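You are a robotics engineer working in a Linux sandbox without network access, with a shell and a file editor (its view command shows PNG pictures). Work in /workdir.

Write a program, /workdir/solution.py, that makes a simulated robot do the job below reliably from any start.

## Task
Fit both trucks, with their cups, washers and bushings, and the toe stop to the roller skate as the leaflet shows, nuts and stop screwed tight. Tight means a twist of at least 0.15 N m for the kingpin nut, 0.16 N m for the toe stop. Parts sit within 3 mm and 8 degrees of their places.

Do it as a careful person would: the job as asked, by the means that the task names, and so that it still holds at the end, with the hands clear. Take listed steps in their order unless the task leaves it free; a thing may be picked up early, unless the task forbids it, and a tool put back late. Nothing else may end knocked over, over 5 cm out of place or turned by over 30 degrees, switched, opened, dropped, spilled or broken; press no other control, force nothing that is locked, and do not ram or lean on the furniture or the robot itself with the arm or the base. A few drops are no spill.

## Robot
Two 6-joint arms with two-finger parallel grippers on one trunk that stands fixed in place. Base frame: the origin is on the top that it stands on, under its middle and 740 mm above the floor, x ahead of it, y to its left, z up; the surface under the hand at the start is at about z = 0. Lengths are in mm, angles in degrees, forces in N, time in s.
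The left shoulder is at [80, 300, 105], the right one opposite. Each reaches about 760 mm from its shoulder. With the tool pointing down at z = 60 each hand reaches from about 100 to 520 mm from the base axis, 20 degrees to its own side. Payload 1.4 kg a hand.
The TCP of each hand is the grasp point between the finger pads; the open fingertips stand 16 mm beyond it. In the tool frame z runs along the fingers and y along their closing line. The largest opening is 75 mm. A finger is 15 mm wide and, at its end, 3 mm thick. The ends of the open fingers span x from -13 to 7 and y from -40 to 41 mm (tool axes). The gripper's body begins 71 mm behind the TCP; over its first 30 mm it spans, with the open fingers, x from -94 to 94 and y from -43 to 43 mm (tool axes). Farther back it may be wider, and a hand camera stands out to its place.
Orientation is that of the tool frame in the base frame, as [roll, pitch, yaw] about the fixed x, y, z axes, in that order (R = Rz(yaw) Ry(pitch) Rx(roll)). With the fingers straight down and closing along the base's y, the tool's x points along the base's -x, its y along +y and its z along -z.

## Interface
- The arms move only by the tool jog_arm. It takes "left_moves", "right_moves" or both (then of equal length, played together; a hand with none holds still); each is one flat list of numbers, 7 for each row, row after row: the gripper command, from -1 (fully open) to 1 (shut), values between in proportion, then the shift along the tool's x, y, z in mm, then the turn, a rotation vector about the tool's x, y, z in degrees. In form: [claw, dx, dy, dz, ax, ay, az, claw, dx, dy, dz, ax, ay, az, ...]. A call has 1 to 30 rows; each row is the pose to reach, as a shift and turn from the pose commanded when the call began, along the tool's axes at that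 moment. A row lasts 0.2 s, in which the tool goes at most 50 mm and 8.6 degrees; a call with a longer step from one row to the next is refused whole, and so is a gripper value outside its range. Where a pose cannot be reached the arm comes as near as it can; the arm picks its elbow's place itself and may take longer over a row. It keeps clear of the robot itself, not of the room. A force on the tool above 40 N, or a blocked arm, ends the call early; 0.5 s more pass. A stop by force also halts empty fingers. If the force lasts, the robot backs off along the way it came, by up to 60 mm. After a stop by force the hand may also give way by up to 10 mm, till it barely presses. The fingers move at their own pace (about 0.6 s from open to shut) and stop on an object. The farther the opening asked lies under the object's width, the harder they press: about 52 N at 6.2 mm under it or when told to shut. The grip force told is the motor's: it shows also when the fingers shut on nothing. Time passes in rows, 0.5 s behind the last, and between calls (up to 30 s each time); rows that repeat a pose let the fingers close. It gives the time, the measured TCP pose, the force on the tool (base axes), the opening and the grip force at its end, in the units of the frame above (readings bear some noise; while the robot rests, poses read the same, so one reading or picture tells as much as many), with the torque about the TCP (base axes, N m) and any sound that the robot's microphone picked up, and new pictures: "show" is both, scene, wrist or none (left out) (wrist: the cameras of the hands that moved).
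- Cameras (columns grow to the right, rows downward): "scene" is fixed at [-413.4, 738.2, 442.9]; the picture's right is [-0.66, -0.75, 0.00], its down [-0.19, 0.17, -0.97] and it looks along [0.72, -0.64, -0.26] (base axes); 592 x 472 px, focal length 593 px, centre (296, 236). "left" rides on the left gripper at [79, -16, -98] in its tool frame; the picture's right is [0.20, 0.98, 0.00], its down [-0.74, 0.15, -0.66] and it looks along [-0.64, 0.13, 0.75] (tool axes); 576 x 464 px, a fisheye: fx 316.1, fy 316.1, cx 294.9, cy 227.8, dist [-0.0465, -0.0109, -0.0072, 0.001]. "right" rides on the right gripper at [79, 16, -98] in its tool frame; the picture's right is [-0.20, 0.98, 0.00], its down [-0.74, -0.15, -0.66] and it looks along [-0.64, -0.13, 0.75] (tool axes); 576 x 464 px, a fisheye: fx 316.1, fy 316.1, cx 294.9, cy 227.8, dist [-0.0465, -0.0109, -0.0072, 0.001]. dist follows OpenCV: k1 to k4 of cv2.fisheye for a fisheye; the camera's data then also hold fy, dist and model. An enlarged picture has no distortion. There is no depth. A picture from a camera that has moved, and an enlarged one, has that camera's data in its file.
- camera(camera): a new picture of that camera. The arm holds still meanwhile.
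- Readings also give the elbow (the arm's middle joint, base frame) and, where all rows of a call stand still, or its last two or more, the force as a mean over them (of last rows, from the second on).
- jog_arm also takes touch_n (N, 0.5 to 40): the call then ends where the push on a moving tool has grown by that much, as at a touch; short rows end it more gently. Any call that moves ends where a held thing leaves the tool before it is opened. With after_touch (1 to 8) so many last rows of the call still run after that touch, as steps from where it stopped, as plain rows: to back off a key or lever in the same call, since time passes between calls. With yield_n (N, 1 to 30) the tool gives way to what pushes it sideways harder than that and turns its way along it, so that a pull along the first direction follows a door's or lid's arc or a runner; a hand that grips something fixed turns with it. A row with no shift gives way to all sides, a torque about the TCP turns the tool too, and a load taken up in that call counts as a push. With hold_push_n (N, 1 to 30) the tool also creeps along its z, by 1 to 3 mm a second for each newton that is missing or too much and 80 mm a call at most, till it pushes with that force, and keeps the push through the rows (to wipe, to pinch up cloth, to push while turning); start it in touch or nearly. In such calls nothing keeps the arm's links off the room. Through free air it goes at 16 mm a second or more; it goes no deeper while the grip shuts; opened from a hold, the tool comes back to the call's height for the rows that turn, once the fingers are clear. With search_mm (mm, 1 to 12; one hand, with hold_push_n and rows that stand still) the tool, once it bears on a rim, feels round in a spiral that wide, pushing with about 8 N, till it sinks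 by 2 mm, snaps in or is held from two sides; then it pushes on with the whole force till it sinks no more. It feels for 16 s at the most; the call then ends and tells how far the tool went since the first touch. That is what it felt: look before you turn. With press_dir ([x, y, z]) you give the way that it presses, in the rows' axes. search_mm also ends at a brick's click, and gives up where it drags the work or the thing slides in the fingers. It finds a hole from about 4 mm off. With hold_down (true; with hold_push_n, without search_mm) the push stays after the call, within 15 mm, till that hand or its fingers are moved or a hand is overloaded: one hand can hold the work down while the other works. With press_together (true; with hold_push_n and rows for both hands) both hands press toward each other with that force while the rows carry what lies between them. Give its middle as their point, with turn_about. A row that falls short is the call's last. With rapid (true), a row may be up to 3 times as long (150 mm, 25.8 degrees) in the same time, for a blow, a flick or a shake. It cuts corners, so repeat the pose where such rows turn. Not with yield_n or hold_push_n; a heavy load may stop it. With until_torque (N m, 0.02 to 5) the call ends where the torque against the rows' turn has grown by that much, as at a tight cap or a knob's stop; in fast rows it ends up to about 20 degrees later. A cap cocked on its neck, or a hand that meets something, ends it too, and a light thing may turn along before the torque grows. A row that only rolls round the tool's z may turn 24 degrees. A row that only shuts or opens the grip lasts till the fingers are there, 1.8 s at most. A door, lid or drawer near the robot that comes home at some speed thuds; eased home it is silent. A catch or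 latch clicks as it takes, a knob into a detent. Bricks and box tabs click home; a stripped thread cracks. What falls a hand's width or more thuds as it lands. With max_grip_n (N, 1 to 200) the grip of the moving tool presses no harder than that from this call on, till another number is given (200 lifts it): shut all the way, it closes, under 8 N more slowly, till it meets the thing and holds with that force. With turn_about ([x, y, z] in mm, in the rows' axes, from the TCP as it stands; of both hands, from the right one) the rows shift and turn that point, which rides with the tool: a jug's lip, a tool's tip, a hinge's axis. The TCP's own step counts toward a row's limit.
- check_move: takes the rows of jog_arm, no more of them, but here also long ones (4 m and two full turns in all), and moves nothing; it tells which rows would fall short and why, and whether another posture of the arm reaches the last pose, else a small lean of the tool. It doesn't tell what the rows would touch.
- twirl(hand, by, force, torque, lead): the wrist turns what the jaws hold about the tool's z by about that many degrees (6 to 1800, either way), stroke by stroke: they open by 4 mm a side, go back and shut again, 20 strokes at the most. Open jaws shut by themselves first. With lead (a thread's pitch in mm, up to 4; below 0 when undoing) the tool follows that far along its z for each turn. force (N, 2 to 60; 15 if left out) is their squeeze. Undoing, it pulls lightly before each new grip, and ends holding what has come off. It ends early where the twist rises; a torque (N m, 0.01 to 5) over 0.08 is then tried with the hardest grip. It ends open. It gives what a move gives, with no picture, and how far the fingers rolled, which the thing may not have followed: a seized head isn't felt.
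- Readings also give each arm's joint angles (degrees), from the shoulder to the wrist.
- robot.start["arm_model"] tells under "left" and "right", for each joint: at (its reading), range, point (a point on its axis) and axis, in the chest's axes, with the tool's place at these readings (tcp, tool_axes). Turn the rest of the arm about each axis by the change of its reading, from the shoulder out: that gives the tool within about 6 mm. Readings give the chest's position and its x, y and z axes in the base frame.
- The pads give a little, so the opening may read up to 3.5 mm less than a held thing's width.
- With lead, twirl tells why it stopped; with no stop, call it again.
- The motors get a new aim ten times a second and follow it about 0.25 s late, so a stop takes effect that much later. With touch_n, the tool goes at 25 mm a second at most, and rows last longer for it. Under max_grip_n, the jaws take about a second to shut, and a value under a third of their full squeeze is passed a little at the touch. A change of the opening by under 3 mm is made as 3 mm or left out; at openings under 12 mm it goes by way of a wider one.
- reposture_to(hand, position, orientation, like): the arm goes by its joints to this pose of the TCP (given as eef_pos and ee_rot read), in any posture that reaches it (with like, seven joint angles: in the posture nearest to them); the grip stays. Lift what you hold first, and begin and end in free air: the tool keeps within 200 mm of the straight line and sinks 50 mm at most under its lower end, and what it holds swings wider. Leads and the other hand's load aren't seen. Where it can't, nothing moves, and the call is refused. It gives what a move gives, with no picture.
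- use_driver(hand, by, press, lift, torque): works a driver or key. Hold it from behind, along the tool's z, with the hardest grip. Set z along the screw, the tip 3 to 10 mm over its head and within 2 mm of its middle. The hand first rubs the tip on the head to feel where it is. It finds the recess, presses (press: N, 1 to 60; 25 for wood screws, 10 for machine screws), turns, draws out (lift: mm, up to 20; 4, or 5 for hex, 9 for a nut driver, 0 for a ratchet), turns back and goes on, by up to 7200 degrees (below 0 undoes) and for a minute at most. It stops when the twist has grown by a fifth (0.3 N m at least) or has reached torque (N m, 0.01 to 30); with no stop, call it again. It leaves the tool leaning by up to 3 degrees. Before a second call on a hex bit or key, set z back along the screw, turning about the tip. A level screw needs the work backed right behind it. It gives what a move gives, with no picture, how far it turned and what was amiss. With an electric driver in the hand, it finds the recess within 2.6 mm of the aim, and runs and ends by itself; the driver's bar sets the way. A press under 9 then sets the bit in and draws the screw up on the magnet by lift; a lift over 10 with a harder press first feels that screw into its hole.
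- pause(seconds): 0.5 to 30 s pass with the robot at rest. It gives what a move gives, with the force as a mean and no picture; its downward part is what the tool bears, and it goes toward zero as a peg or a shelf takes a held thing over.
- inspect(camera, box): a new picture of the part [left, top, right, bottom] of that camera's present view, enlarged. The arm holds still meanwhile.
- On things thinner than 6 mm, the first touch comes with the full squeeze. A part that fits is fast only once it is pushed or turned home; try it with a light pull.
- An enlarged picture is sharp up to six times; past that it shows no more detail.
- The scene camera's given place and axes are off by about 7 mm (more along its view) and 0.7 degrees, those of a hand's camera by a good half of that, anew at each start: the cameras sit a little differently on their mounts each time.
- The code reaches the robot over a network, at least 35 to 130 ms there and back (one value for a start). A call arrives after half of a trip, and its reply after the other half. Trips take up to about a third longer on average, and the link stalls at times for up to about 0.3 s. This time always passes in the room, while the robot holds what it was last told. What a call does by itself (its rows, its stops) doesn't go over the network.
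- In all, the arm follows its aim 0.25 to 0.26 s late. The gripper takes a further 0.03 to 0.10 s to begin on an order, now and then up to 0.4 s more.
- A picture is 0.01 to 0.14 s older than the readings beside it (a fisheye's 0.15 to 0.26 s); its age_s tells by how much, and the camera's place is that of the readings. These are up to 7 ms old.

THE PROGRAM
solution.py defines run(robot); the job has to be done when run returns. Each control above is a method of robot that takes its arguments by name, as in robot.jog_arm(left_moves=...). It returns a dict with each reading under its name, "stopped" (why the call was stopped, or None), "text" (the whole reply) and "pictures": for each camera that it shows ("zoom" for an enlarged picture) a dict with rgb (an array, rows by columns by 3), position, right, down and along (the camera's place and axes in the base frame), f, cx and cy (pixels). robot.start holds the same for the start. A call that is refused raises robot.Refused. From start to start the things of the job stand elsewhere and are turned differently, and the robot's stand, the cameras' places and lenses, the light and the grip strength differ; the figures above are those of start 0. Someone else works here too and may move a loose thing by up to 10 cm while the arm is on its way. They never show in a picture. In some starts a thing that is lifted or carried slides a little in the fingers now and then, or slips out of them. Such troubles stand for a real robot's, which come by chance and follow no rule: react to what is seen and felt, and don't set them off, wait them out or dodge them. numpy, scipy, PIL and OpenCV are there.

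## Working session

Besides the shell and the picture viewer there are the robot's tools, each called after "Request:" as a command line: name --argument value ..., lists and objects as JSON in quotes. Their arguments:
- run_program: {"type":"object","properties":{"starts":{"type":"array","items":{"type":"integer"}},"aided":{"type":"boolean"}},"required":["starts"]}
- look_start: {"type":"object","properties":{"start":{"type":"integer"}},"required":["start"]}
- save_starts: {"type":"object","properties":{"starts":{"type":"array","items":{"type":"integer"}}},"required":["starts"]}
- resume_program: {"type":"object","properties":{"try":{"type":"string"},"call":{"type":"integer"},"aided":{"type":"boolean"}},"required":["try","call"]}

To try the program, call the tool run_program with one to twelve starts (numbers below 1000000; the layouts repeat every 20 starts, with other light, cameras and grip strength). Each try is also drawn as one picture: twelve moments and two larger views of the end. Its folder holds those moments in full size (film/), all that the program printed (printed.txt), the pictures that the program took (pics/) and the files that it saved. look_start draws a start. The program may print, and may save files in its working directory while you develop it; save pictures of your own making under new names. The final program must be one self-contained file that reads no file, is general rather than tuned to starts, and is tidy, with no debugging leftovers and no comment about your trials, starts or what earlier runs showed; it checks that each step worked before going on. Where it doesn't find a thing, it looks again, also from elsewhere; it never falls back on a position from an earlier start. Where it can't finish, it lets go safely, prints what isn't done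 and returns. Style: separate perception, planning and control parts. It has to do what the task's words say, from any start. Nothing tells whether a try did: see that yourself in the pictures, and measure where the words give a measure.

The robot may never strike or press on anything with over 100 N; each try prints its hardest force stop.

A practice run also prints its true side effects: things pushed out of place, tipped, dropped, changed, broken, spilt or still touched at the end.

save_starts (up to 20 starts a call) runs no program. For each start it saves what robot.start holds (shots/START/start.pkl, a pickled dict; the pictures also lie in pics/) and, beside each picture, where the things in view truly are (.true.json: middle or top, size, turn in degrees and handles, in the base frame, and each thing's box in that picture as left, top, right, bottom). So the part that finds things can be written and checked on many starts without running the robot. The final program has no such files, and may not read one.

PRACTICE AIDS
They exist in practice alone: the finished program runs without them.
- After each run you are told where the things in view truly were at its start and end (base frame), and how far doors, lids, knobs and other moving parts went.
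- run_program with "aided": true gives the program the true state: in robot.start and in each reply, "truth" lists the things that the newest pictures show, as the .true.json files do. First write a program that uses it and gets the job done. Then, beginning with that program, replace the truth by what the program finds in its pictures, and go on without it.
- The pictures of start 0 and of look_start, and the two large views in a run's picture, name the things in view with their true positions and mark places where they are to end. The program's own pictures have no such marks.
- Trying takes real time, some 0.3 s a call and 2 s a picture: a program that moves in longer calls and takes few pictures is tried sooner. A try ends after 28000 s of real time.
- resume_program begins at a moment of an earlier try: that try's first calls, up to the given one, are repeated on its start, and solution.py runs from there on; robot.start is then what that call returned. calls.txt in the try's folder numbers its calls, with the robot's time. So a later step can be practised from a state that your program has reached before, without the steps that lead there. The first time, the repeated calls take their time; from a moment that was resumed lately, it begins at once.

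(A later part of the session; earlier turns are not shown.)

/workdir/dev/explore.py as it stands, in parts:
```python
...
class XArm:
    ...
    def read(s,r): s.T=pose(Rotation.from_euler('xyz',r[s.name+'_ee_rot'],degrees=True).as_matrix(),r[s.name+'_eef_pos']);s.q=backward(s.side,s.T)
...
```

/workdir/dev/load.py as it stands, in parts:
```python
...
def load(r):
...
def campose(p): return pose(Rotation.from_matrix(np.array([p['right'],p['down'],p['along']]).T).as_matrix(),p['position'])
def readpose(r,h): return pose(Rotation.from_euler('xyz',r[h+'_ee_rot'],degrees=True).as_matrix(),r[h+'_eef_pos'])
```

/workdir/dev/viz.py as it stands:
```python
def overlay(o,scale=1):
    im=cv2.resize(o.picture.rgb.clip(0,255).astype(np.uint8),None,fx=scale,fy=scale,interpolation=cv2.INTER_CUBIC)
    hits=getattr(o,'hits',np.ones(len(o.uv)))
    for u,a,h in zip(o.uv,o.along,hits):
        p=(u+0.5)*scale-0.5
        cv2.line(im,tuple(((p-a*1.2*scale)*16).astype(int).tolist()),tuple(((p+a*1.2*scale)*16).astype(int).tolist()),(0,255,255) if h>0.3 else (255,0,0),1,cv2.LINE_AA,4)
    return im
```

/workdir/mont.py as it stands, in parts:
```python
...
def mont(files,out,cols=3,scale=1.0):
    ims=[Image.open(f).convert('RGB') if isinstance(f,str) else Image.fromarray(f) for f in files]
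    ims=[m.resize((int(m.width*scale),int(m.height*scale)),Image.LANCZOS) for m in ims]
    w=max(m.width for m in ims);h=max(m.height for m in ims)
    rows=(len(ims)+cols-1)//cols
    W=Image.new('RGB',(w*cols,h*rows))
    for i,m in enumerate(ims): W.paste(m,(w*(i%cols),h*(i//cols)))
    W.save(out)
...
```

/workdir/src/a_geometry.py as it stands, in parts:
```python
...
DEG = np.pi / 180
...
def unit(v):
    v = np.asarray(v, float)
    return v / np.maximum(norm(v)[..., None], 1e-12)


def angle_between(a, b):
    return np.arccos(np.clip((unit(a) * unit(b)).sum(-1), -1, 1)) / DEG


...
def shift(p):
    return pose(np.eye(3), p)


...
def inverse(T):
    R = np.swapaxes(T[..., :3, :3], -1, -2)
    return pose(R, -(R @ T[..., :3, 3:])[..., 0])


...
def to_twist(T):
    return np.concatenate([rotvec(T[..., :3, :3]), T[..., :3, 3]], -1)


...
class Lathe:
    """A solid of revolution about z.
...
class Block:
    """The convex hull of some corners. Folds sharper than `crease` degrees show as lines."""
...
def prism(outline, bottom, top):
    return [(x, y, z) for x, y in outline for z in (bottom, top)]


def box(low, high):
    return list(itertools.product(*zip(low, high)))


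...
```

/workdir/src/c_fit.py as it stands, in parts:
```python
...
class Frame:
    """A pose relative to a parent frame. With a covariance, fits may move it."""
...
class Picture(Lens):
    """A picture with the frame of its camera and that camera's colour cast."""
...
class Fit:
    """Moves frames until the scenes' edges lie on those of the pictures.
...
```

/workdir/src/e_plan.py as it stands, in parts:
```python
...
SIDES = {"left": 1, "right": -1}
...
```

```bash
cd /workdir && cat src/e_plan.py dev/explore.py dev/rec.py
```

```text
# ======================================================================================
# Planning
# ======================================================================================

SIDES = {"left": 1, "right": -1}
JOINT_LOW = np.array([-148, -88, 2, -88, 2, -118.0])
JOINT_HIGH = np.array([173, 118, 175, 88, 178, 118.0])
UPPER_ARM, FOREARM, WRIST_LINK = 264.0, (245.0, 0.0, 60.0), 74.0
FLANGE = pose(rot([0, 90, 0]), [166.25, 0, -44])


def shoulder(side):
    return np.array([60, 300 * side, 105.1])


def link_poses(side, q):
    """Poses of the five links and the tool, for joint angles of shape (..., 6)."""
    q = np.asarray(q, float)
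    joints = ((shoulder(side), -side * EZ, 0), ((20, 0, 0), EY, 0), ((0, 0, UPPER_ARM), EY, 90),
              (FOREARM, EY, 0), ((WRIST_LINK, 0, 0), side * EZ, 90), ((0, 0, 0), -side * EX, 0))
    T, links = np.eye(4), []
    for i, (origin, axis, zero) in enumerate(joints):
        T = T @ pose(rot((q[..., i, None] - zero) * axis), origin)
        links.append(T)
    return links[:5] + [T @ FLANGE]


def forward(side, q):
    return link_poses(side, q)[-1]


def backward(side, T):
    """Joint angles for tool poses of shape (..., 4, 4); beyond the limits where there are none."""
    flange = T @ inverse(FLANGE)
    wrist = flange[..., :3, 3] - shoulder(side)
    swing = np.arctan2(wrist[..., 1], wrist[..., 0])
    R = rot(-swing[..., None] / DEG * EZ) @ flange[..., :3, :3]
    pitch = np.arctan2(-R[..., 2, 0], R[..., 0, 0])
    out = norm(wrist[..., :2]) - 20 - WRIST_LINK * np.cos(pitch)
    up = wrist[..., 2] + WRIST_LINK * np.sin(pitch)
    span = np.hypot(out, up)
    cosine = (UPPER_ARM ** 2 + span ** 2 - np.dot(FOREARM, FOREARM)) / (2 * UPPER_ARM * span)
    lean = np.arctan2(out, up) - np.arccos(np.clip(cosine, -1, 1))
    droop = np.arctan2(FOREARM[2], FOREARM[0]) - np.arctan2(
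        up - UPPER_ARM * np.cos(lean), out - UPPER_ARM * np.sin(lean))
    q = np.stack([-side * swing, lean, droop - lean + np.pi / 2, pitch - droop,
                  np.pi / 2 + side * np.arcsin(np.clip(R[..., 1, 0], -1, 1)),
                  side * np.arctan2(R[..., 1, 2], R[..., 1, 1])], -1) / DEG
    return np.where((np.abs(cosine) < 0.995)[..., None], q, JOINT_LOW - 90)


def slack(q):
    """How far the joints are from their nearest limit."""
    return np.minimum(q - JOINT_LOW, JOINT_HIGH - q).min(-1)


def aim(bearing, lean, roll=0.0):
    """Tool axes with the fingers leaning `lean` from straight down toward `bearing`."""
    bearing, lean, roll = (np.asarray(a, float)[..., None] for a in (bearing, lean, roll))
    return rot(bearing * EZ) @ rot((180 - lean) * EY) @ rot(roll * EZ)


def beads(a, b, radius):
    """Spheres (x, y, z, radius) that cover a capsule."""
    count = int(norm(np.subtract(a, b)) / max(radius, 3)) + 2
    return np.c_[np.linspace(a, b, count), np.full(count, radius)]


LINK_BEADS = [
    np.r_[beads((0, 0, -80), (0, 0, -50), 40), beads((20, -15, 0), (20, 15, 0), 46)],
    np.r_[beads((0, 0, 50), (0, 0, 220), 40), beads((0, -15, 264), (0, 15, 264), 46)],
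    np.r_[beads((60, 0, 60), (215, 0, 60), 30), beads((245, -12, 60), (245, 12, 60), 36)],
    beads((55, 0, 55), (74, 0, 60), 40),
    beads((0, 0, 20), (30, 0, 0), 32),
]


def hand_beads(side, gap):
    """Spheres that cover the gripper and its camera, in the tool's axes."""
    lens = np.array([83, -17 * side, -103])
    rows = [beads((-44, 0, -105), (-44, 0, -150), 36), beads(lens, lens + (3, 0, -3), 19),
            beads(lens, (-15, 0, -118), 9)]
    rows += [beads((x, -34, -82), (x, 34, -82), 18) for x in (-80, -56, -32, -8)]
    for sign in (-1, 1):
        for z, back, front, thick in FINGER_SECTIONS:
            r = thick / 2
            rows.append(beads((back + r, sign * (gap / 2 + r), z), (front - r, sign * (gap / 2 + r), z), r))
    return np.concatenate(rows)


def place_beads(T, spheres):
    return spheres[:, :3] @ np.swapaxes(T[..., :3, :3], -1, -2) + T[..., None, :3, 3]


class Obstacles:
    """Boxes (pose, three half sizes) and upright drums (pose, radius and half height)."""

    def __init__(self, items):
        self.poses = np.array([T for T, _ in items])
        self.round = np.array([len(half) == 2 for _, half in items])
        self.half = np.array([(half[0], half[-2], half[-1]) for _, half in items], float)

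    def _distances(self, points, which):
        T = self.poses[which]
        R = T[:, :3, :3]
        local = (points @ np.hstack(R)).reshape(points.shape[:-1] + (len(T), 3))
        local = np.abs(local - np.einsum("ki,kij->kj", T[:, :3, 3], R))
        drum = self.round[which]
        local[..., drum, 0] = local[..., drum, 1] = norm(local[..., drum, :2])
        beyond = local - self.half[which]
        inside = np.minimum(beyond.max(-1), 0)
        beyond[..., drum, 1] = 0
        return norm(np.maximum(beyond, 0)) + inside

    def clearance(self, T, spheres, enough=40.0):
        """The gap between the obstacles and spheres that ride on each of the poses T (n, 4, 4)."""
        result = np.full(len(T), enough)
        for group in np.array_split(spheres, -(-len(spheres) // 24)):
            middle = group.mean(0, keepdims=True)
            bound = (norm(group[:, :3] - middle[:, :3]) + group[:, 3]).max()
            near = self._distances(place_beads(T, middle)[:, 0], slice(None)) - bound < result[:, None]
            for k in np.flatnonzero(near.any(0)):
                rows = near[:, k]
                gaps = self._distances(place_beads(T[rows], group), [k])[..., 0] - group[:, 3]
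                result[rows] = np.minimum(result[rows], gaps.min(1))
        return result


def slab(T, low, high):
    return T @ shift(np.add(low, high) / 2), np.subtract(high, low) / 2


def drum(T, radius, bottom, top):
    return T @ shift(EZ * (bottom + top) / 2), (radius, (top - bottom) / 2)


MAST = [drum(shift((10, 0, 0)), 50, 0, 90), drum(pose(rot([0, -21, 0]), (27, 0, 70)), 22, 0, 520),
        slab(np.eye(4), (-190, -70, 560), (-50, 70, 720))]


class Space:
    """Where one arm, with its opening and its load, may go while the other stands still."""

    def __init__(self, arm, gap, obstacles, other_beads, load=None):
        self.arm, self.other = arm, other_beads
        self.obstacles = Obstacles(obstacles + MAST)
        self.hand = hand_beads(arm.side, gap)
        if load is not None:
            self.hand = np.r_[self.hand, load]
        self.coarse = self.hand[(self.hand[:, 3] > 4) | (np.arange(len(self.hand)) % 6 == 0)]

    def hand_clearance(self, T):
        return self.obstacles.clearance(T, self.hand)

    def arm_clearance(self, q):
        """The gap of the links to the room, and of the whole arm to itself and the other arm."""
        q = np.atleast_2d(q)
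        links = link_poses(self.arm.side, q)
        groups = LINK_BEADS + [self.coarse]
        centres = [place_beads(T, group) for T, group in zip(links, groups)]

        def apart(i, others, radii):
            gaps = norm(centres[i][:, :, None] - others[..., None, :, :]) - groups[i][:, 3:] - radii
            return gaps.min((1, 2))

        gaps = [self.obstacles.clearance(links[i], groups[i]) for i in (1, 2, 3, 4)]
        gaps += [apart(i, centres[k], groups[k][:, 3]) + 8 for i, k in ((5, 0), (5, 1), (3, 0), (4, 0))]
        if len(self.other):
            gaps += [apart(i, self.other[:, :3], self.other[:, 3]) - 12 for i in (1, 2, 3, 4, 5)]
        return np.min(gaps, 0)

    def clearance(self, q):
        q = np.atleast_2d(q)
        return np.minimum(self.hand_clearance(self.arm.true_pose(q)), self.arm_clearance(q))

    def route(self, start, goal, margin=18.0):
        """Joint waypoints from start to goal, or None."""
        ends = np.array([start, goal])
        spots, gaps = forward(self.arm.side, ends)[:, :3, 3], self.clearance(ends)

        def free(a, b):
            q = np.linspace(a, b, int(np.abs((b - a) * [1, 1, 1, 0.6, 0.5, 0.3]).max() / 1.5) + 2)
            away = norm(forward(self.arm.side, q)[:, None, :3, 3] - spots)
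            return (self.clearance(q) > np.minimum((gaps - 1.5 + 0.15 * away).min(1), margin)).all()

        if free(start, goal):
            return [goal]
        rng = np.random.default_rng(1)
        scale = rng.uniform(0.2, 1, (400, 1)) * [35, 35, 40, 35, 30, 40]
        vias = start + (goal - start) * rng.uniform(0, 1, (400, 1)) + rng.standard_normal((400, 6)) * scale
        vias = vias[(slack(vias) > 3) & (vias[:, 2] > 30)]
        vias = vias[self.clearance(vias) > margin + 8]
        vias = vias[np.argsort(norm(vias - start) + norm(vias - goal))]
        outward, inward = [], []
        for via in vias:
            leaves, arrives = free(start, via), free(via, goal)
            if leaves and arrives:
                return [via, goal]
            outward += [via] * int(leaves)
            inward += [via] * int(arrives)
            if min(len(outward), len(inward)) >= 6:
                break
        pairs = sorted(itertools.product(outward[:12], inward[:12]),
                       key=lambda p: norm(p[0] - start) + norm(p[1] - p[0]) + norm(goal - p[1]))
        return next(([a, b, goal] for a, b in pairs if free(a, b)), None)
FINGER_SECTIONS=[(15,-3,6,3),(10,-6,6,4),(4,-10,6,5),(-3,-15,6,7),(-12,-22,6,9),(-24,-32,6,12),(-40,-55,6,18),(-58,-90,6,26)]
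class XArm:
    def __init__(s,h,st):
        s.name=h;s.side=SIDES[h];s.read(st);s.cmd=s.T.copy();p=st['pictures'][h]
        s.mount=inverse(s.T)@pose(Rotation.from_matrix(np.array([p['right'],p['down'],p['along']]).T).as_matrix(),p['position']);s.lens=Lens(p);s.gap=75
    def read(s,r): s.T=pose(Rotation.from_euler('xyz',r[s.name+'_ee_rot'],degrees=True).as_matrix(),r[s.name+'_eef_pos']);s.q=backward(s.side,s.T)
    def true_pose(s,q): return forward(s.side,q)
class X:
    def __init__(s,robot,mat):
        s.r=robot;s.a={h:XArm(h,robot.start) for h in SIDES};B=shift([mat[0],mat[1],0])
        s.obs=[slab(B,(-500,-900,-50),(500,900,0)),slab(B,(-170,-380,0),(130,380,32)),slab(B,(-60,200,0),(140,380,70)),slab(B,(-60,-380,0),(140,-200,70)),slab(B,(-48,-125,0),(48,115,252)),slab(B@pose(rot([0,32,0]),[157,0,0]),(0,70,0),(100,505,305)),slab(B,(380,-900,0),(500,900,900)),slab(B,(-500,-700,0),(500,-578,900))]
    def space(s,h):
        o=s.a['left' if h=='right' else 'right'];hb=hand_beads(o.side,o.gap)
        ob=np.concatenate([np.c_[place_beads(T,g),g[:,3]] for T,g in zip(link_poses(o.side,o.q),LINK_BEADS+[hb[(hb[:,3]>8)|(np.arange(len(hb))%6==0)]])])
        return Space(s.a[h],s.a[h].gap,s.obs,ob)
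    def rows(s,h,Ts,gap=None,**kw):
        a=s.a[h]
        if gap is not None: a.gap=gap
        for i in range(0,len(Ts),30):
            tw=to_twist(inverse(a.cmd)@np.array(Ts[i:i+30]));a.cmd=np.array(Ts[i:i+30][-1])
            r=s.r.jog_arm(**{h+'_moves':np.c_[np.full(len(tw),1-a.gap/37.5),tw[:,3:],tw[:,:3]].ravel().tolist()},**kw)
            for b in s.a.values(): b.read(r)
            if r['stopped']: note('STOP',r['stopped']);break
        return r
    def goq(s,h,q,hold=2):
        a=s.a[h];q0=backward(a.side,a.cmd);W=s.space(h).route(q0,q)
        if W is None: note('no route');return None
        Ts=[]
        for w in W:
            for n in range(1,200):
                P=forward(a.side,q0+(w-q0)*(0.5-0.5*np.cos(np.linspace(0.3,np.pi-.3,n+1))/np.cos(.3))[:,None]);d=to_twist(inverse(P[:-1])@P[1:])
                if norm(d[:,:3]).max()<8.2 and norm(d[:,3:]).max()<45: break
            Ts+=list(P[1:]);q0=w
        return s.rows(h,Ts+[Ts[-1]]*hold)
    def go(s,h,T):
        q=backward(s.a[h].side,T)
        if slack(q)<0: note('unreach',T[:3,3]);return None
        return s.goq(h,q)
    def look(s,h,t,az,el,d,ups=(24,30,18)):
        a=s.a[h];v=-(heading(az)*np.cos(el*DEG)+EZ*np.sin(el*DEG));c=np.array(t)-v*d;T=[];cost=[]
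        for up in ups:
            for sd in (0,-15,15):
                T+=list(pose(rot(v*np.arange(0,360,8)[:,None])@rot_onto(rot([up,0,0])@rot([0,sd,0])@EZ,v),c)@inverse(a.mount));cost+=[abs(sd)+2*abs(up-ups[0])]*45
        q=backward(a.side,np.array(T));cost=np.array(cost)+abs(q[:,4]-90)+.5*abs(q[:,5]);ok=slack(q)>3;q=q[ok];cost=cost[ok]
        if len(q):
            ok=s.space(h).clearance(q)>15;q=q[ok];cost=cost[ok]
        if not len(q): note('no view',h,t,az,el);return None
        return s.goq(h,q[cost.argmin()])
    def zoom(s,h,P,rad):
        a=s.a[h];x=apply(inverse(a.T@a.mount),P);u=a.lens.pixels(x);w=316*rad/norm(x)
        return s.r.inspect(camera=h,box=[int(max(0,u[0]-w)),int(max(0,u[1]-w)),int(min(576,u[0]+w)),int(min(464,u[1]+w))])


import pickle as _pk, time as _tm, traceback as _tb, os as _os
np.set_printoptions(precision=2,suppress=True,linewidth=200)
_T0=_tm.time()
class Rec:
    me=None
    def __init__(s,robot):
        s._r=robot;s.start=robot.start;s.Refused=robot.Refused;s.n=0;s.f=open('log.pkl','wb');s.t=0;s.truth={};Rec.me=s;s.tag=None;s._put('start',{},robot.start)
    def _put(s,name,kw,r):
        if isinstance(r,dict):
            s.t=r.get('time_s',s.t);s.truth=r.get('truth',s.truth)
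            r=dict(r,pictures={c:dict(p,rgb=cv2.imencode('.png',p['rgb'],[cv2.IMWRITE_PNG_COMPRESSION,1])[1] if KEEP else (p['rgb'].shape,int(p['rgb'].astype(np.int64).sum()))) for c,p in (r.get('pictures') or {}).items()})
        _pk.dump(dict(n=s.n,name=name,kw=kw,r=r,tag=s.tag),s.f);s.f.flush()
    def __getattr__(s,name):
        def call(**kw):
            s.n+=1
            try: r=getattr(s._r,name)(**kw)
            except s.Refused as e:
                s._put(name,kw,str(e));note('REFUSED',name,e);raise
            s._put(name,kw,r);return r
        return call
KEEP=False
def note(*a):
    with open('notes.txt','a') as f: print('[%d %.0fs %.0f]'%(Rec.me.n,Rec.me.t,_tm.time()-_T0),*a,file=f)
```

```bash
cd /workdir && cat env.py dev/viz.py dev/load.py dev/bundle.py t9.py x1.py
```

```text
import glob as _g
for _f in sorted(_g.glob('/workdir/src/*.py'))+['/workdir/dev/viz.py','/workdir/dev/load.py','/workdir/dev/bundle.py']: exec(compile(open(_f).read(),_f,'exec'))
def overlay(o,scale=1):
    im=cv2.resize(o.picture.rgb.clip(0,255).astype(np.uint8),None,fx=scale,fy=scale,interpolation=cv2.INTER_CUBIC)
    hits=getattr(o,'hits',np.ones(len(o.uv)))
    for u,a,h in zip(o.uv,o.along,hits):
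        p=(u+0.5)*scale-0.5
        cv2.line(im,tuple(((p-a*1.2*scale)*16).astype(int).tolist()),tuple(((p+a*1.2*scale)*16).astype(int).tolist()),(0,255,255) if h>0.3 else (255,0,0),1,cv2.LINE_AA,4)
    return im
import pickle,glob,sys,time,json,os
sys.path.insert(0,'/workdir')
from mont import mont
np.set_printoptions(precision=2,suppress=True,linewidth=200)
class LazyPic(dict):
    def __getitem__(s,k):
        return cv2.imread(dict.__getitem__(s,'file'))[...,::-1].copy() if k=='rgb' else dict.__getitem__(s,k)
def rundir(r): return glob.glob('/workdir/runs/%03d_*'%r)[0] if isinstance(r,int) else r
def load(r):
    d=rundir(r);L=[]
    with open(d+'/log.pkl','rb') as f:
        while True:
            try: L.append(pickle.load(f))
            except EOFError: break
    F={c:sorted(glob.glob(d+'/pics/*_%s.png'%c),key=lambda f:int(os.path.basename(f).split('_')[0])) for c in ('left','right','scene','zoom')}
    for e in L[::-1]:
        if isinstance(e['r'],dict):
            for c,p in list(e['r']['pictures'].items()): e['r']['pictures'][c]=LazyPic(p,file=F[c].pop() if F[c] else None)
    return L
def campose(p): return pose(Rotation.from_matrix(np.array([p['right'],p['down'],p['along']]).T).as_matrix(),p['position'])
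def readpose(r,h): return pose(Rotation.from_euler('xyz',r[h+'_ee_rot'],degrees=True).as_matrix(),r[h+'_eef_pos'])
from scipy.spatial import cKDTree
def bundle(views,build,P,free,sched,spacing=5,sig=3.0,verbose=True):
    """views: list of (picture,[frames],extra); build(P)-> function(view)->scene"""
    frames=[]
    for v in views:
        for f in v[1]:
            if f not in frames: frames.append(f)
    k=len(free);n=k+6*len(frames);P0=dict(P)
    for reach,blurs in sched:
        mk=build(P);pert=[build({**P,a:P[a]+1e-3}) for a in free];D=[]
        for v in views:
            o=Outline(v[0],mk(v),spacing)
            if len(o.uv)<3: o.hits=np.zeros(len(o.uv));D.append((o,None,None,None,None));continue
            Js=np.zeros((len(o.uv),k));eye=v[0].camera.world[:3,3]
            for j,m in enumerate(pert):
                for idx,((s0,_,T0),(s1,_,T1)) in enumerate(zip(o.solids,solids_of(m(v)))):
                    g=lambda s:s.profile if isinstance(s,Lathe) else s.corners
                    rows=np.flatnonzero(o.owner==idx)
                    if not len(rows) or (np.array_equal(g(s0),g(s1)) and np.array_equal(T0,T1)): continue
                    loc=(eye-T1[:3,3])@T1[:3,:3];ed=s1.edges(loc,spacing*norm(loc-s1.middle)/v[0].focal[0])
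                    Q=apply(T1,np.concatenate([e[0] for e in ed]));d,i=cKDTree(Q).query(o.points[rows])
                    Js[rows,j]=np.where(d<0.02,((Q[i]-o.points[rows])*o.gain[rows]).sum(1)/1e-3,0)
            cols=np.r_[np.arange(k),np.concatenate([k+6*frames.index(f)+np.arange(6) for f in v[1]]) if v[1] else []].astype(int)
            D.append((o,np.hstack([Js]+([o.jacobian(v[1])] if v[1] else [])),cols)+o.search(reach))
        K=np.zeros((n,n));K[:k,:k]=np.eye(k)/sig**2
        for i,f in enumerate(frames): K[k+6*i:k+6*i+6,k+6*i:k+6*i+6]=np.linalg.inv(f.cov)
        st=np.concatenate([[P[a]-P0[a] for a in free]]+[to_twist(inverse(f.prior)@f.T) for f in frames]);x=np.zeros(n)
        for blur in blurs:
            H=K.copy();g=-K@(x+st)
            for o,J,cols,off,mer in D:
                if J is None: continue
                miss=off-(J@x[cols])[:,None];pull=mer*np.exp(-.5*(miss/blur)**2);tot=pull.sum(1);tr=.5*o.weight/(tot+.3)/blur**2
                o.H=(J.T*(tr*tot))@J
                H[np.ix_(cols,cols)]+=o.H;g[cols]+=(tr*(pull*miss).sum(1))@J;o.hits=(mer*np.exp(-.5*(miss/1.3)**2)).max(1)
            x+=np.linalg.solve(H,g)
        for j,a in enumerate(free): P[a]+=x[j]
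        for i,f in enumerate(frames): f.T=f.T@from_twist(x[k+6*i:k+6*i+6])
    sd=np.sqrt(np.diag(np.linalg.inv(H)))
    if verbose: print(' '.join('%s=%.2f(%.2f)'%(a,P[a],sd[j]) for j,a in enumerate(free)),'| support %.3f'%np.mean(np.concatenate([d[0].hits for d in D])))
    return [d[0] for d in D]
exec(open('t8.py').read().split("bench=")[0]);exec(open('dev/bundle.py').read())
P=dict(mx0=-130,mx1=130,my0=-330,my1=330,sx0=-60,sx1=60,sy0=-78,sy1=110,sz=21,sc=1.5,wr=27,ww=15,wc=3,wc2=3,wy=246,wz=42,wx=55,hx=-95,hy=-175,hr=14,hz=30,hi=5)
def build(P):
    g=type('g',(),P)
    c=g.sc;o=[(g.sx0+c,g.sy0),(g.sx1-c,g.sy0),(g.sx1,g.sy0+c),(g.sx1,g.sy1-c),(g.sx1-c,g.sy1),(g.sx0+c,g.sy1),(g.sx0,g.sy1-c),(g.sx0,g.sy0+c)]
    bench=[Block('wood',box((-500,-900,-30),(400,900,0)),weight=0),Block('mat',box((g.mx0,g.my0,0),(g.mx1,g.my1,12))),Block('black',prism(o,12,g.sz),crease=99),Block('teal',box((-35,-100,120),(35,100,200))+box((-30,20,30),(30,80,40)),weight=0),Lathe('wood',[(g.hi,12),(g.hr,12),(g.hr,g.hz),(g.hi,g.hz),(g.hi,12)],(3,),shift([g.hx,g.hy,0]))]
    ring=lambda R,r,h:[(r,-h/2),(R,-h/2),(R,h/2),(r,h/2),(r,-h/2)]
    scene=[(bench,Frame(shift([368,18,0])))]
    for f in bush: scene.append(([Lathe('yellow',ring(10.5,4.7,12),(2,),weight=.5)],f))
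    for y in (263,318,-227,-282): scene.append(([Lathe('steel',ring(12,4.7,2.4),())],Frame(shift([273,y,23.3]))))
    for sx in (-1,1):
      for sy in (-1,1): scene.append(([Lathe('pink',[(0,-g.ww),(g.wr-g.wc,-g.ww),(g.wr,g.wc2-g.ww),(g.wr,g.ww-g.wc2),(g.wr-g.wc,g.ww),(0,g.ww)])],Frame(pose(rot([0,90,0]),[413+sx*g.wx,18+sy*g.wy,g.wz]))))
    return lambda v:scene+[(fing,v[1][0])]
bush=[Frame(shift(p),[.01,.01,.01,.3,.3,.01]) for p in ([275,218,18],[328,339,18],[426,-349,6],[240,44,17.5],[258,158,17.5])]
fing=[Block('black',[(x,s*y,z) for x,y,z in ((5,37.5,16),(-2,37.5,16),(5,40,16),(-2,40,16),(5,37.5,-71),(-90,37.5,-71),(5,62,-71),(-90,62,-71))],weight=0) for s in (-1,1)]+[Block('black',box((-94,-50,-110),(8,50,-68)),weight=0)]
views=[]
for e,f in zip(E,files):
    h=list(e['pics'])[0]
    if h=='zoom':
        views.append((Picture(dict(e['pics'][h],rgb=cv2.imread(f)[...,::-1]),views[-1][0].camera),views[-1][1],None));continue
    p=dict(e['pics'][h],rgb=cv2.imread(f)[...,::-1]);T=b0.ortho(b0.campose(p))@inverse(M[h])
    tool=Frame(T@turn([0,2,1] if h=='left' else [-1,0,4.5]),[1.5,1.5,1.5,4,4,4]);pic=Picture(p,Frame(M[h],parent=tool))
    views.append((pic,[tool]+bush,(f,h,T)))
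main=[v for v in views if v[2]]
for it in range(2):
    mk=build(P)
    for v in main: Fit([(v[0],mk(v))],v[1][:1],(25,10),16,4)
    O=bundle(main,build,P,list(P)[4:],[(10,[4,3,2,2]),(5,[1.5,1,1])])
O=bundle(views,build,P,list(P)[4:],[(8,[3,2,2]),(4,[1.5,1,.8])])
res=[]
for v,o in zip(views,O):
    if not v[2]: res[-1]['H']=res[-1]['H']+(o.H[(len(P)-4):(len(P)-4)+6,(len(P)-4):(len(P)-4)+6] if hasattr(o,'H') else 0);continue
    f,h,T=v[2];H=o.H[(len(P)-4):(len(P)-4)+6,(len(P)-4):(len(P)-4)+6];res.append(dict(f=f,h=h,T=T,Tt=v[1][0].T,H=H,s=o.hits.mean()))
for r in res:
    if np.sqrt(np.diag(np.linalg.inv(r['H']+1e-4*np.eye(6))))[3:].max()<0.0: print(r['f'][-13:-4],'%.2f'%r['s'],b0.ik(r['h'],r['T']).round(),to_twist(inverse(r['T'])@r['Tt']).round(1))
pickle.dump(res,open('res8.pkl','wb'))
O=[o for v,o in zip(views,O) if v[2]]
mont([overlay(O[i]) for i in (7,14,30,36,45,50)],'pics/m.png',3,1)
def run(robot):
    robot=Rec(robot);x=X(robot,(318,18))
    def view(h,t,az,el,d,rads,tag,**kw):
        robot.tag=tag
        if x.look(h,t,az,el,d,**kw) is None: return
        robot.camera(camera=h)
        for r in rads: x.zoom(h,*(r if isinstance(r,tuple) else (t,r)))
    for h,s in SIDES.items():
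        a=x.a[h];robot.tag='fingers'
        x.go(h,pose(aim(-20*s,-5),[270,18+170*s,70]));robot.camera(camera=h)
        for g in (75,40,10):
            x.rows(h,[a.cmd],gap=g);robot.inspect(camera=h,box=[170,120,410,360])
        x.rows(h,[a.cmd],gap=75)
        for az,el in ((180,10),(180,45),(135,10),(135,30),(100,20),(120,50)):
            view(h,[318,10,215],az*s,el,200,[([318,68,222],45),([318,-50,222],55)],'skate')
        for tag,t,r in ((('nut',[204,54,18],22),('nut2',[178,115,11],22),('cup',[222,8,20],22),('truck',[399,339,22],60)) if s>0 else (('stop',[179,-151,19],35),('cup',[189,-93,20],22))):
            for az,el in ((135,75),(135,35),(60,35),(220,35)):
                view(h,t,az*s,el,190,[r],tag)
        x.go(h,pose(aim(0,5),[260,300*s,165]))
    robot.tag='friction';a=x.a['left']
    x.go('left',pose(aim(-44,40),[318,51,290]));q=backward(1,a.cmd)
    for k in list(range(0,12))+list(range(12,-12,-1))+list(range(-12,1)):
        x.rows('left',[forward(1,q+k*0.1*np.array([1,1,-1,1,1,1]))])
        if k%2==0: robot.inspect(camera='left',box=[150,0,450,220])
    for R in (aim(-20,70),aim(-30,45,-40)):
        x.go('right',pose(aim(0,5),[260,-300,165]))
        T=pose(R,[230,60,300]);x.go('left',T);x.rows('left',[T],gap=20);robot.tag='side';robot.camera(camera='left')
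        for az,el in ((-110,0),(-100,25)): view('right',apply(T,[-10,0,-25]),az,el,230,[130,55],'side',ups=(14,20,26))
```

```bash
cd /workdir && cat > t12.py <<'E'
exec(open('env.py').read())
L=load(7)
im=[L[n]['r']['pictures']['zoom']['rgb'] for n in (12,13,20,21,28,29,83,84,91,92,99,100)]
mont(im,'pics/m.png',4,0.8)
for e in L:
    if isinstance(e['r'],dict) and 'truth' in e['r'] and e['n'] in (0,):
        print(type(e['r']['truth']));
        t=e['r']['truth']
        print(json.dumps(t)[:3000])
E
python3 t12.py
```

```text
<class 'list'>
[{"name": "pivot cup", "centre": [222.0, 8.0, 20.0], "size": [15.0, 15.0, 16.0], "yaw": -128.0, "tilt": 0, "foot_top_z": [12.0, 28.0]}, {"name": "cushion washer", "centre": [223.0, 263.0, 23.0], "size": [24.0, 24.0, 2.0], "yaw": -90.0, "tilt": 0, "foot_top_z": [22.0, 25.0]}, {"name": "yellow bushing", "centre": [271.0, 263.0, 18.0], "size": [21.0, 21.0, 12.0], "yaw": -90.0, "tilt": 0, "foot_top_z": [12.0, 24.0]}, {"name": "skate truck", "centre": [399.0, 339.0, 22.0], "size": [53.0, 77.0, 35.0], "yaw": -9.0, "tilt": 19, "foot_top_z": [-7.0, 51.0]}, {"name": "cushion washer", "centre": [223.0, 318.0, 23.0], "size": [24.0, 24.0, 2.0], "yaw": -90.0, "tilt": 0, "foot_top_z": [22.0, 25.0]}, {"name": "pivot cup", "centre": [189.0, -93.0, 20.0], "size": [15.0, 15.0, 16.0], "yaw": 75.0, "tilt": 0, "foot_top_z": [12.0, 28.0]}, {"name": "cushion washer", "centre": [223.0, -227.0, 23.0], "size": [24.0, 24.0, 2.0], "yaw": -90.0, "tilt": 0, "foot_top_z": [22.0, 25.0]}, {"name": "yellow bushing", "centre": [405.0, -309.0, 18.0], "size": [21.0, 21.0, 12.0], "yaw": 97.0, "tilt": 0, "foot_top_z": [12.0, 24.0]}, {"name": "skate truck", "centre": [363.0, -227.0, 32.0], "size": [53.0, 77.0, 35.0], "yaw": -90.0, "tilt": 0, "foot_top_z": [15.0, 50.0]},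 {"name": "yellow bushing", "centre": [304.0, -287.0, 18.0], "size": [21.0, 21.0, 12.0], "yaw": -90.0, "tilt": 0, "foot_top_z": [12.0, 24.0]}, {"name": "cushion washer", "centre": [223.0, -282.0, 23.0], "size": [24.0, 24.0, 2.0], "yaw": -90.0, "tilt": 0, "foot_top_z": [22.0, 25.0]}, {"name": "kingpin nut", "centre": [178.0, 115.0, 11.0], "size": [22.0, 22.0, 11.0], "yaw": -136.0, "tilt": 39, "foot_top_z": [-3.0, 25.0]}, {"name": "kingpin nut", "centre": [204.0, 54.0, 18.0], "size": [22.0, 22.0, 11.0], "yaw": 58.0, "tilt": 0, "foot_top_z": [12.0, 23.0]}, {"name": "toe stop", "centre": [179.0, -151.0, 19.0], "size": [38.0, 38.0, 38.0], "yaw": 69.0, "tilt": 92, "foot_top_z": [-8.0, 45.0]}, {"name": "left wheel of the rear truck", "centre": [397.0, 285.0, 40.0], "moves": "turns", "axis": [0.18, 0.98, -0.11], "pivot": [397.0, 285.0, 40.0], "now": -29.4, "shut_open": [0.0, 360.0]}, {"name": "right wheel of the front truck", "centre": [418.0, -238.0, 42.0], "moves": "turns", "axis": [1.0, 0.0, 0.0], "pivot": [418.0, -238.0, 42.0], "now": -0.0, "shut_open": [0.0, 360.0]}]
```

View /workdir/pics/m.png

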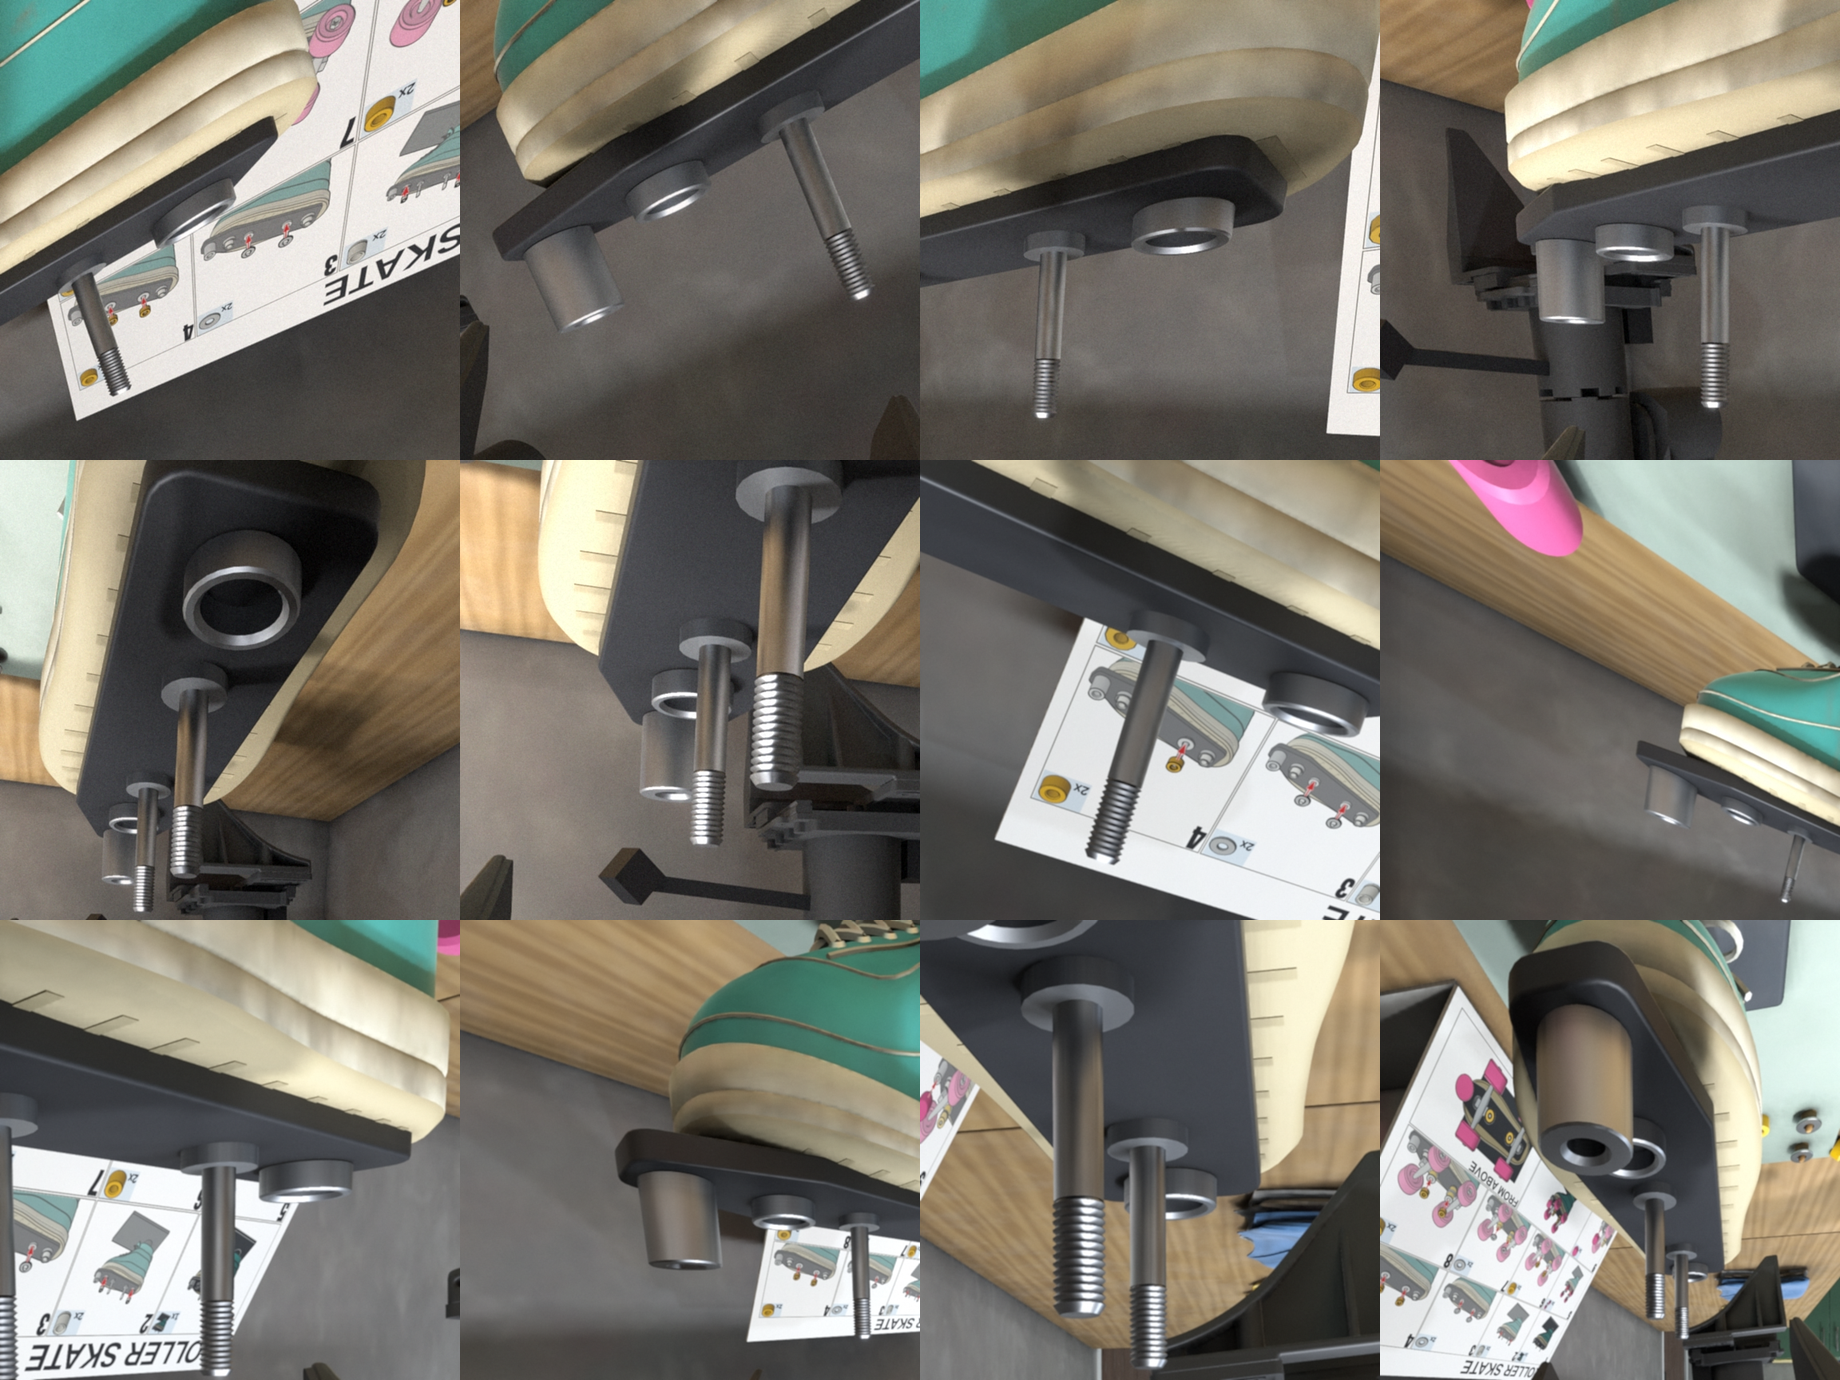

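```bash
cd /workdir && cat > t13.py <<'E'
exec(open('env.py').read())
L=load(7)
M={h:inverse(readpose(L[0]['r'],h))@campose(L[0]['r']['pictures'][h]) for h in SIDES}
P=dict(pz=203.5,pth=9,px=25,py1=95,py0=-122,pyk=-80,pxt=14,pc=8,pct=4,k1=33.5,k0=-33.5,kr=4,kz=252.5,kth=238,ktr=4,cr=8.5,ch=4,s1=69,s0=-69,sr=10.75,si=8,sh=7,by=-105,br=11,bh=25,bi=5,x0=0)
def rounded(pts,cs):
    o=[];n=len(pts);pts=np.array(pts,float)
    for i,c in enumerate(cs):
        a,b=unit(pts[i-1]-pts[i]),unit(pts[(i+1)%n]-pts[i])
        if c==0: o.append(pts[i]);continue
        w=np.sin(angle_between(a,b)*DEG/2)
        for t in np.linspace(0,1,5): o.append(pts[i]+c*((1-t)**2*a+t*t*b)/((1-t)**2+2*w*t*(1-t)+t*t))
    return o
fing=[Block('black',[(x,s*y,z) for x,y,z in ((7,37.5,17),(-4,37.5,17),(7,41,17),(-4,41,17),(7,37.5,-71),(-90,37.5,-71),(7,62,-71),(-90,62,-71))],weight=0) for s in (-1,1)]+[Block('black',box((-94,-50,-110),(8,50,-68)),weight=0)]
def build(P):
    g=type('g',(),P)
    o=rounded([(g.px,g.py1),(-g.px,g.py1),(-g.px,g.pyk),(-g.pxt,g.py0),(g.pxt,g.py0),(g.px,g.pyk)],[g.pc,g.pc,0,g.pct,g.pct,0])
    S=[Block('black',prism(o,g.pz-g.pth,g.pz),crease=99,at=shift([g.x0,0,0]),weight=.5)]
    for y in (g.k0,g.k1):
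        S.append(Lathe('steel',[(0,g.pz),(g.cr,g.pz),(g.cr,g.pz+g.ch),(g.kr,g.pz+g.ch),(g.kr,g.kth),(g.ktr,g.kth+.5),(g.ktr,g.kz-1),(g.ktr-1,g.kz),(0,g.kz)],(2,3),shift([g.x0,y,0])))
    for y in (g.s0,g.s1):
        S.append(Lathe('steel',[(g.si,g.pz),(g.sr,g.pz),(g.sr,g.pz+g.sh-.5),(g.sr-.5,g.pz+g.sh),(g.si+1,g.pz+g.sh),(g.si,g.pz+g.sh-1),(g.si,g.pz)],(5,),shift([g.x0,y,0])))
    S.append(Lathe('steel',[(g.bi,g.pz),(g.br,g.pz),(g.br,g.pz+g.bh-.5),(g.br-.5,g.pz+g.bh),(g.bi+1,g.pz+g.bh),(g.bi,g.pz+g.bh-1),(g.bi,g.pz)],(5,),shift([g.x0,g.by,0])))
    S+=[Block('sole',box((-45,-100,160),(45,115,g.pz-g.pth-.1)),weight=0),Block('teal',box((-45,-100,120),(45,110,160))+box((-35,10,30),(35,95,40)),weight=0),Block('wood',box((-500,-900,-30),(400,900,0)),weight=0),Block('mat',box((-130,-330,0),(130,330,12))),Block('black',box((-59,-77,12),(59,108.5,21.5)),crease=99)]
    F=Frame(shift([318,18,0]))
    return lambda v:[(S,F),(fing,v[1][0])]
views=[];last=None
for e in L:
    if e['name']=='jog_arm': last=e['r']
    if e['tag']=='skate' and e['name'] in('camera','inspect'):
        h=e['kw']['camera'];p=list(e['r']['pictures'].values())[0]
        if e['name']=='camera':
            T=campose(p)@inverse(M[h]);tool=Frame(T,[2,2,3,6,6,6]);cam=Frame(M[h],parent=tool)
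        views.append((Picture(p,cam),[tool],(e['n'],h,e['name'])))
if __name__=='__main__':
  mk=build(P)
  main=[v for v in views if v[2][2]=='camera'];O=[]
  for v in main:
    f=Fit([(v[0],mk(v))],v[1],(40,16,6),40,3);O.append(f.outlines[0]);print(v[2],'%.2f'%O[-1].hits.mean(),to_twist(inverse(v[1][0].prior)@v[1][0].T))
  mont([overlay(o) for o in O],'pics/m.png',4,.8)
E
python3 t13.py
```

```text
(11, 'left', 'camera') 0.39 [ -4.32   0.47   0.78   0.64 -10.5  -15.89]
(15, 'left', 'camera') 0.37 [-4.11 -0.67 -0.06  5.03 -8.05 -5.55]
(19, 'left', 'camera') 0.41 [-2.71 -0.08  3.13  3.38 -5.43  3.84]
(23, 'left', 'camera') 0.40 [-1.8   1.34  2.12 -1.37 -3.1   3.76]
(27, 'left', 'camera') 0.47 [-0.76  2.85  1.27 -0.41 -0.06  5.21]
(31, 'left', 'camera') 0.49 [-0.81  2.58  2.   -3.85  3.37  0.06]
(82, 'right', 'camera') 0.42 [ 2.   -2.9  -2.16 13.04 -1.95 -8.48]
(86, 'right', 'camera') 0.39 [-0.47 -0.73 -2.1   5.79 -9.78 -5.01]
(90, 'right', 'camera') 0.44 [-0.35  0.59 -1.58 12.44 -3.38 -6.05]
(94, 'right', 'camera') 0.37 [ 0.75  2.16 -0.34  7.63 -1.66 -5.87]
(98, 'right', 'camera') 0.46 [-0.11  2.39  2.21  8.94  0.96 -1.3 ]
(102, 'right', 'camera') 0.49 [-0.29  2.25  0.65 10.95  2.98  4.17]
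```

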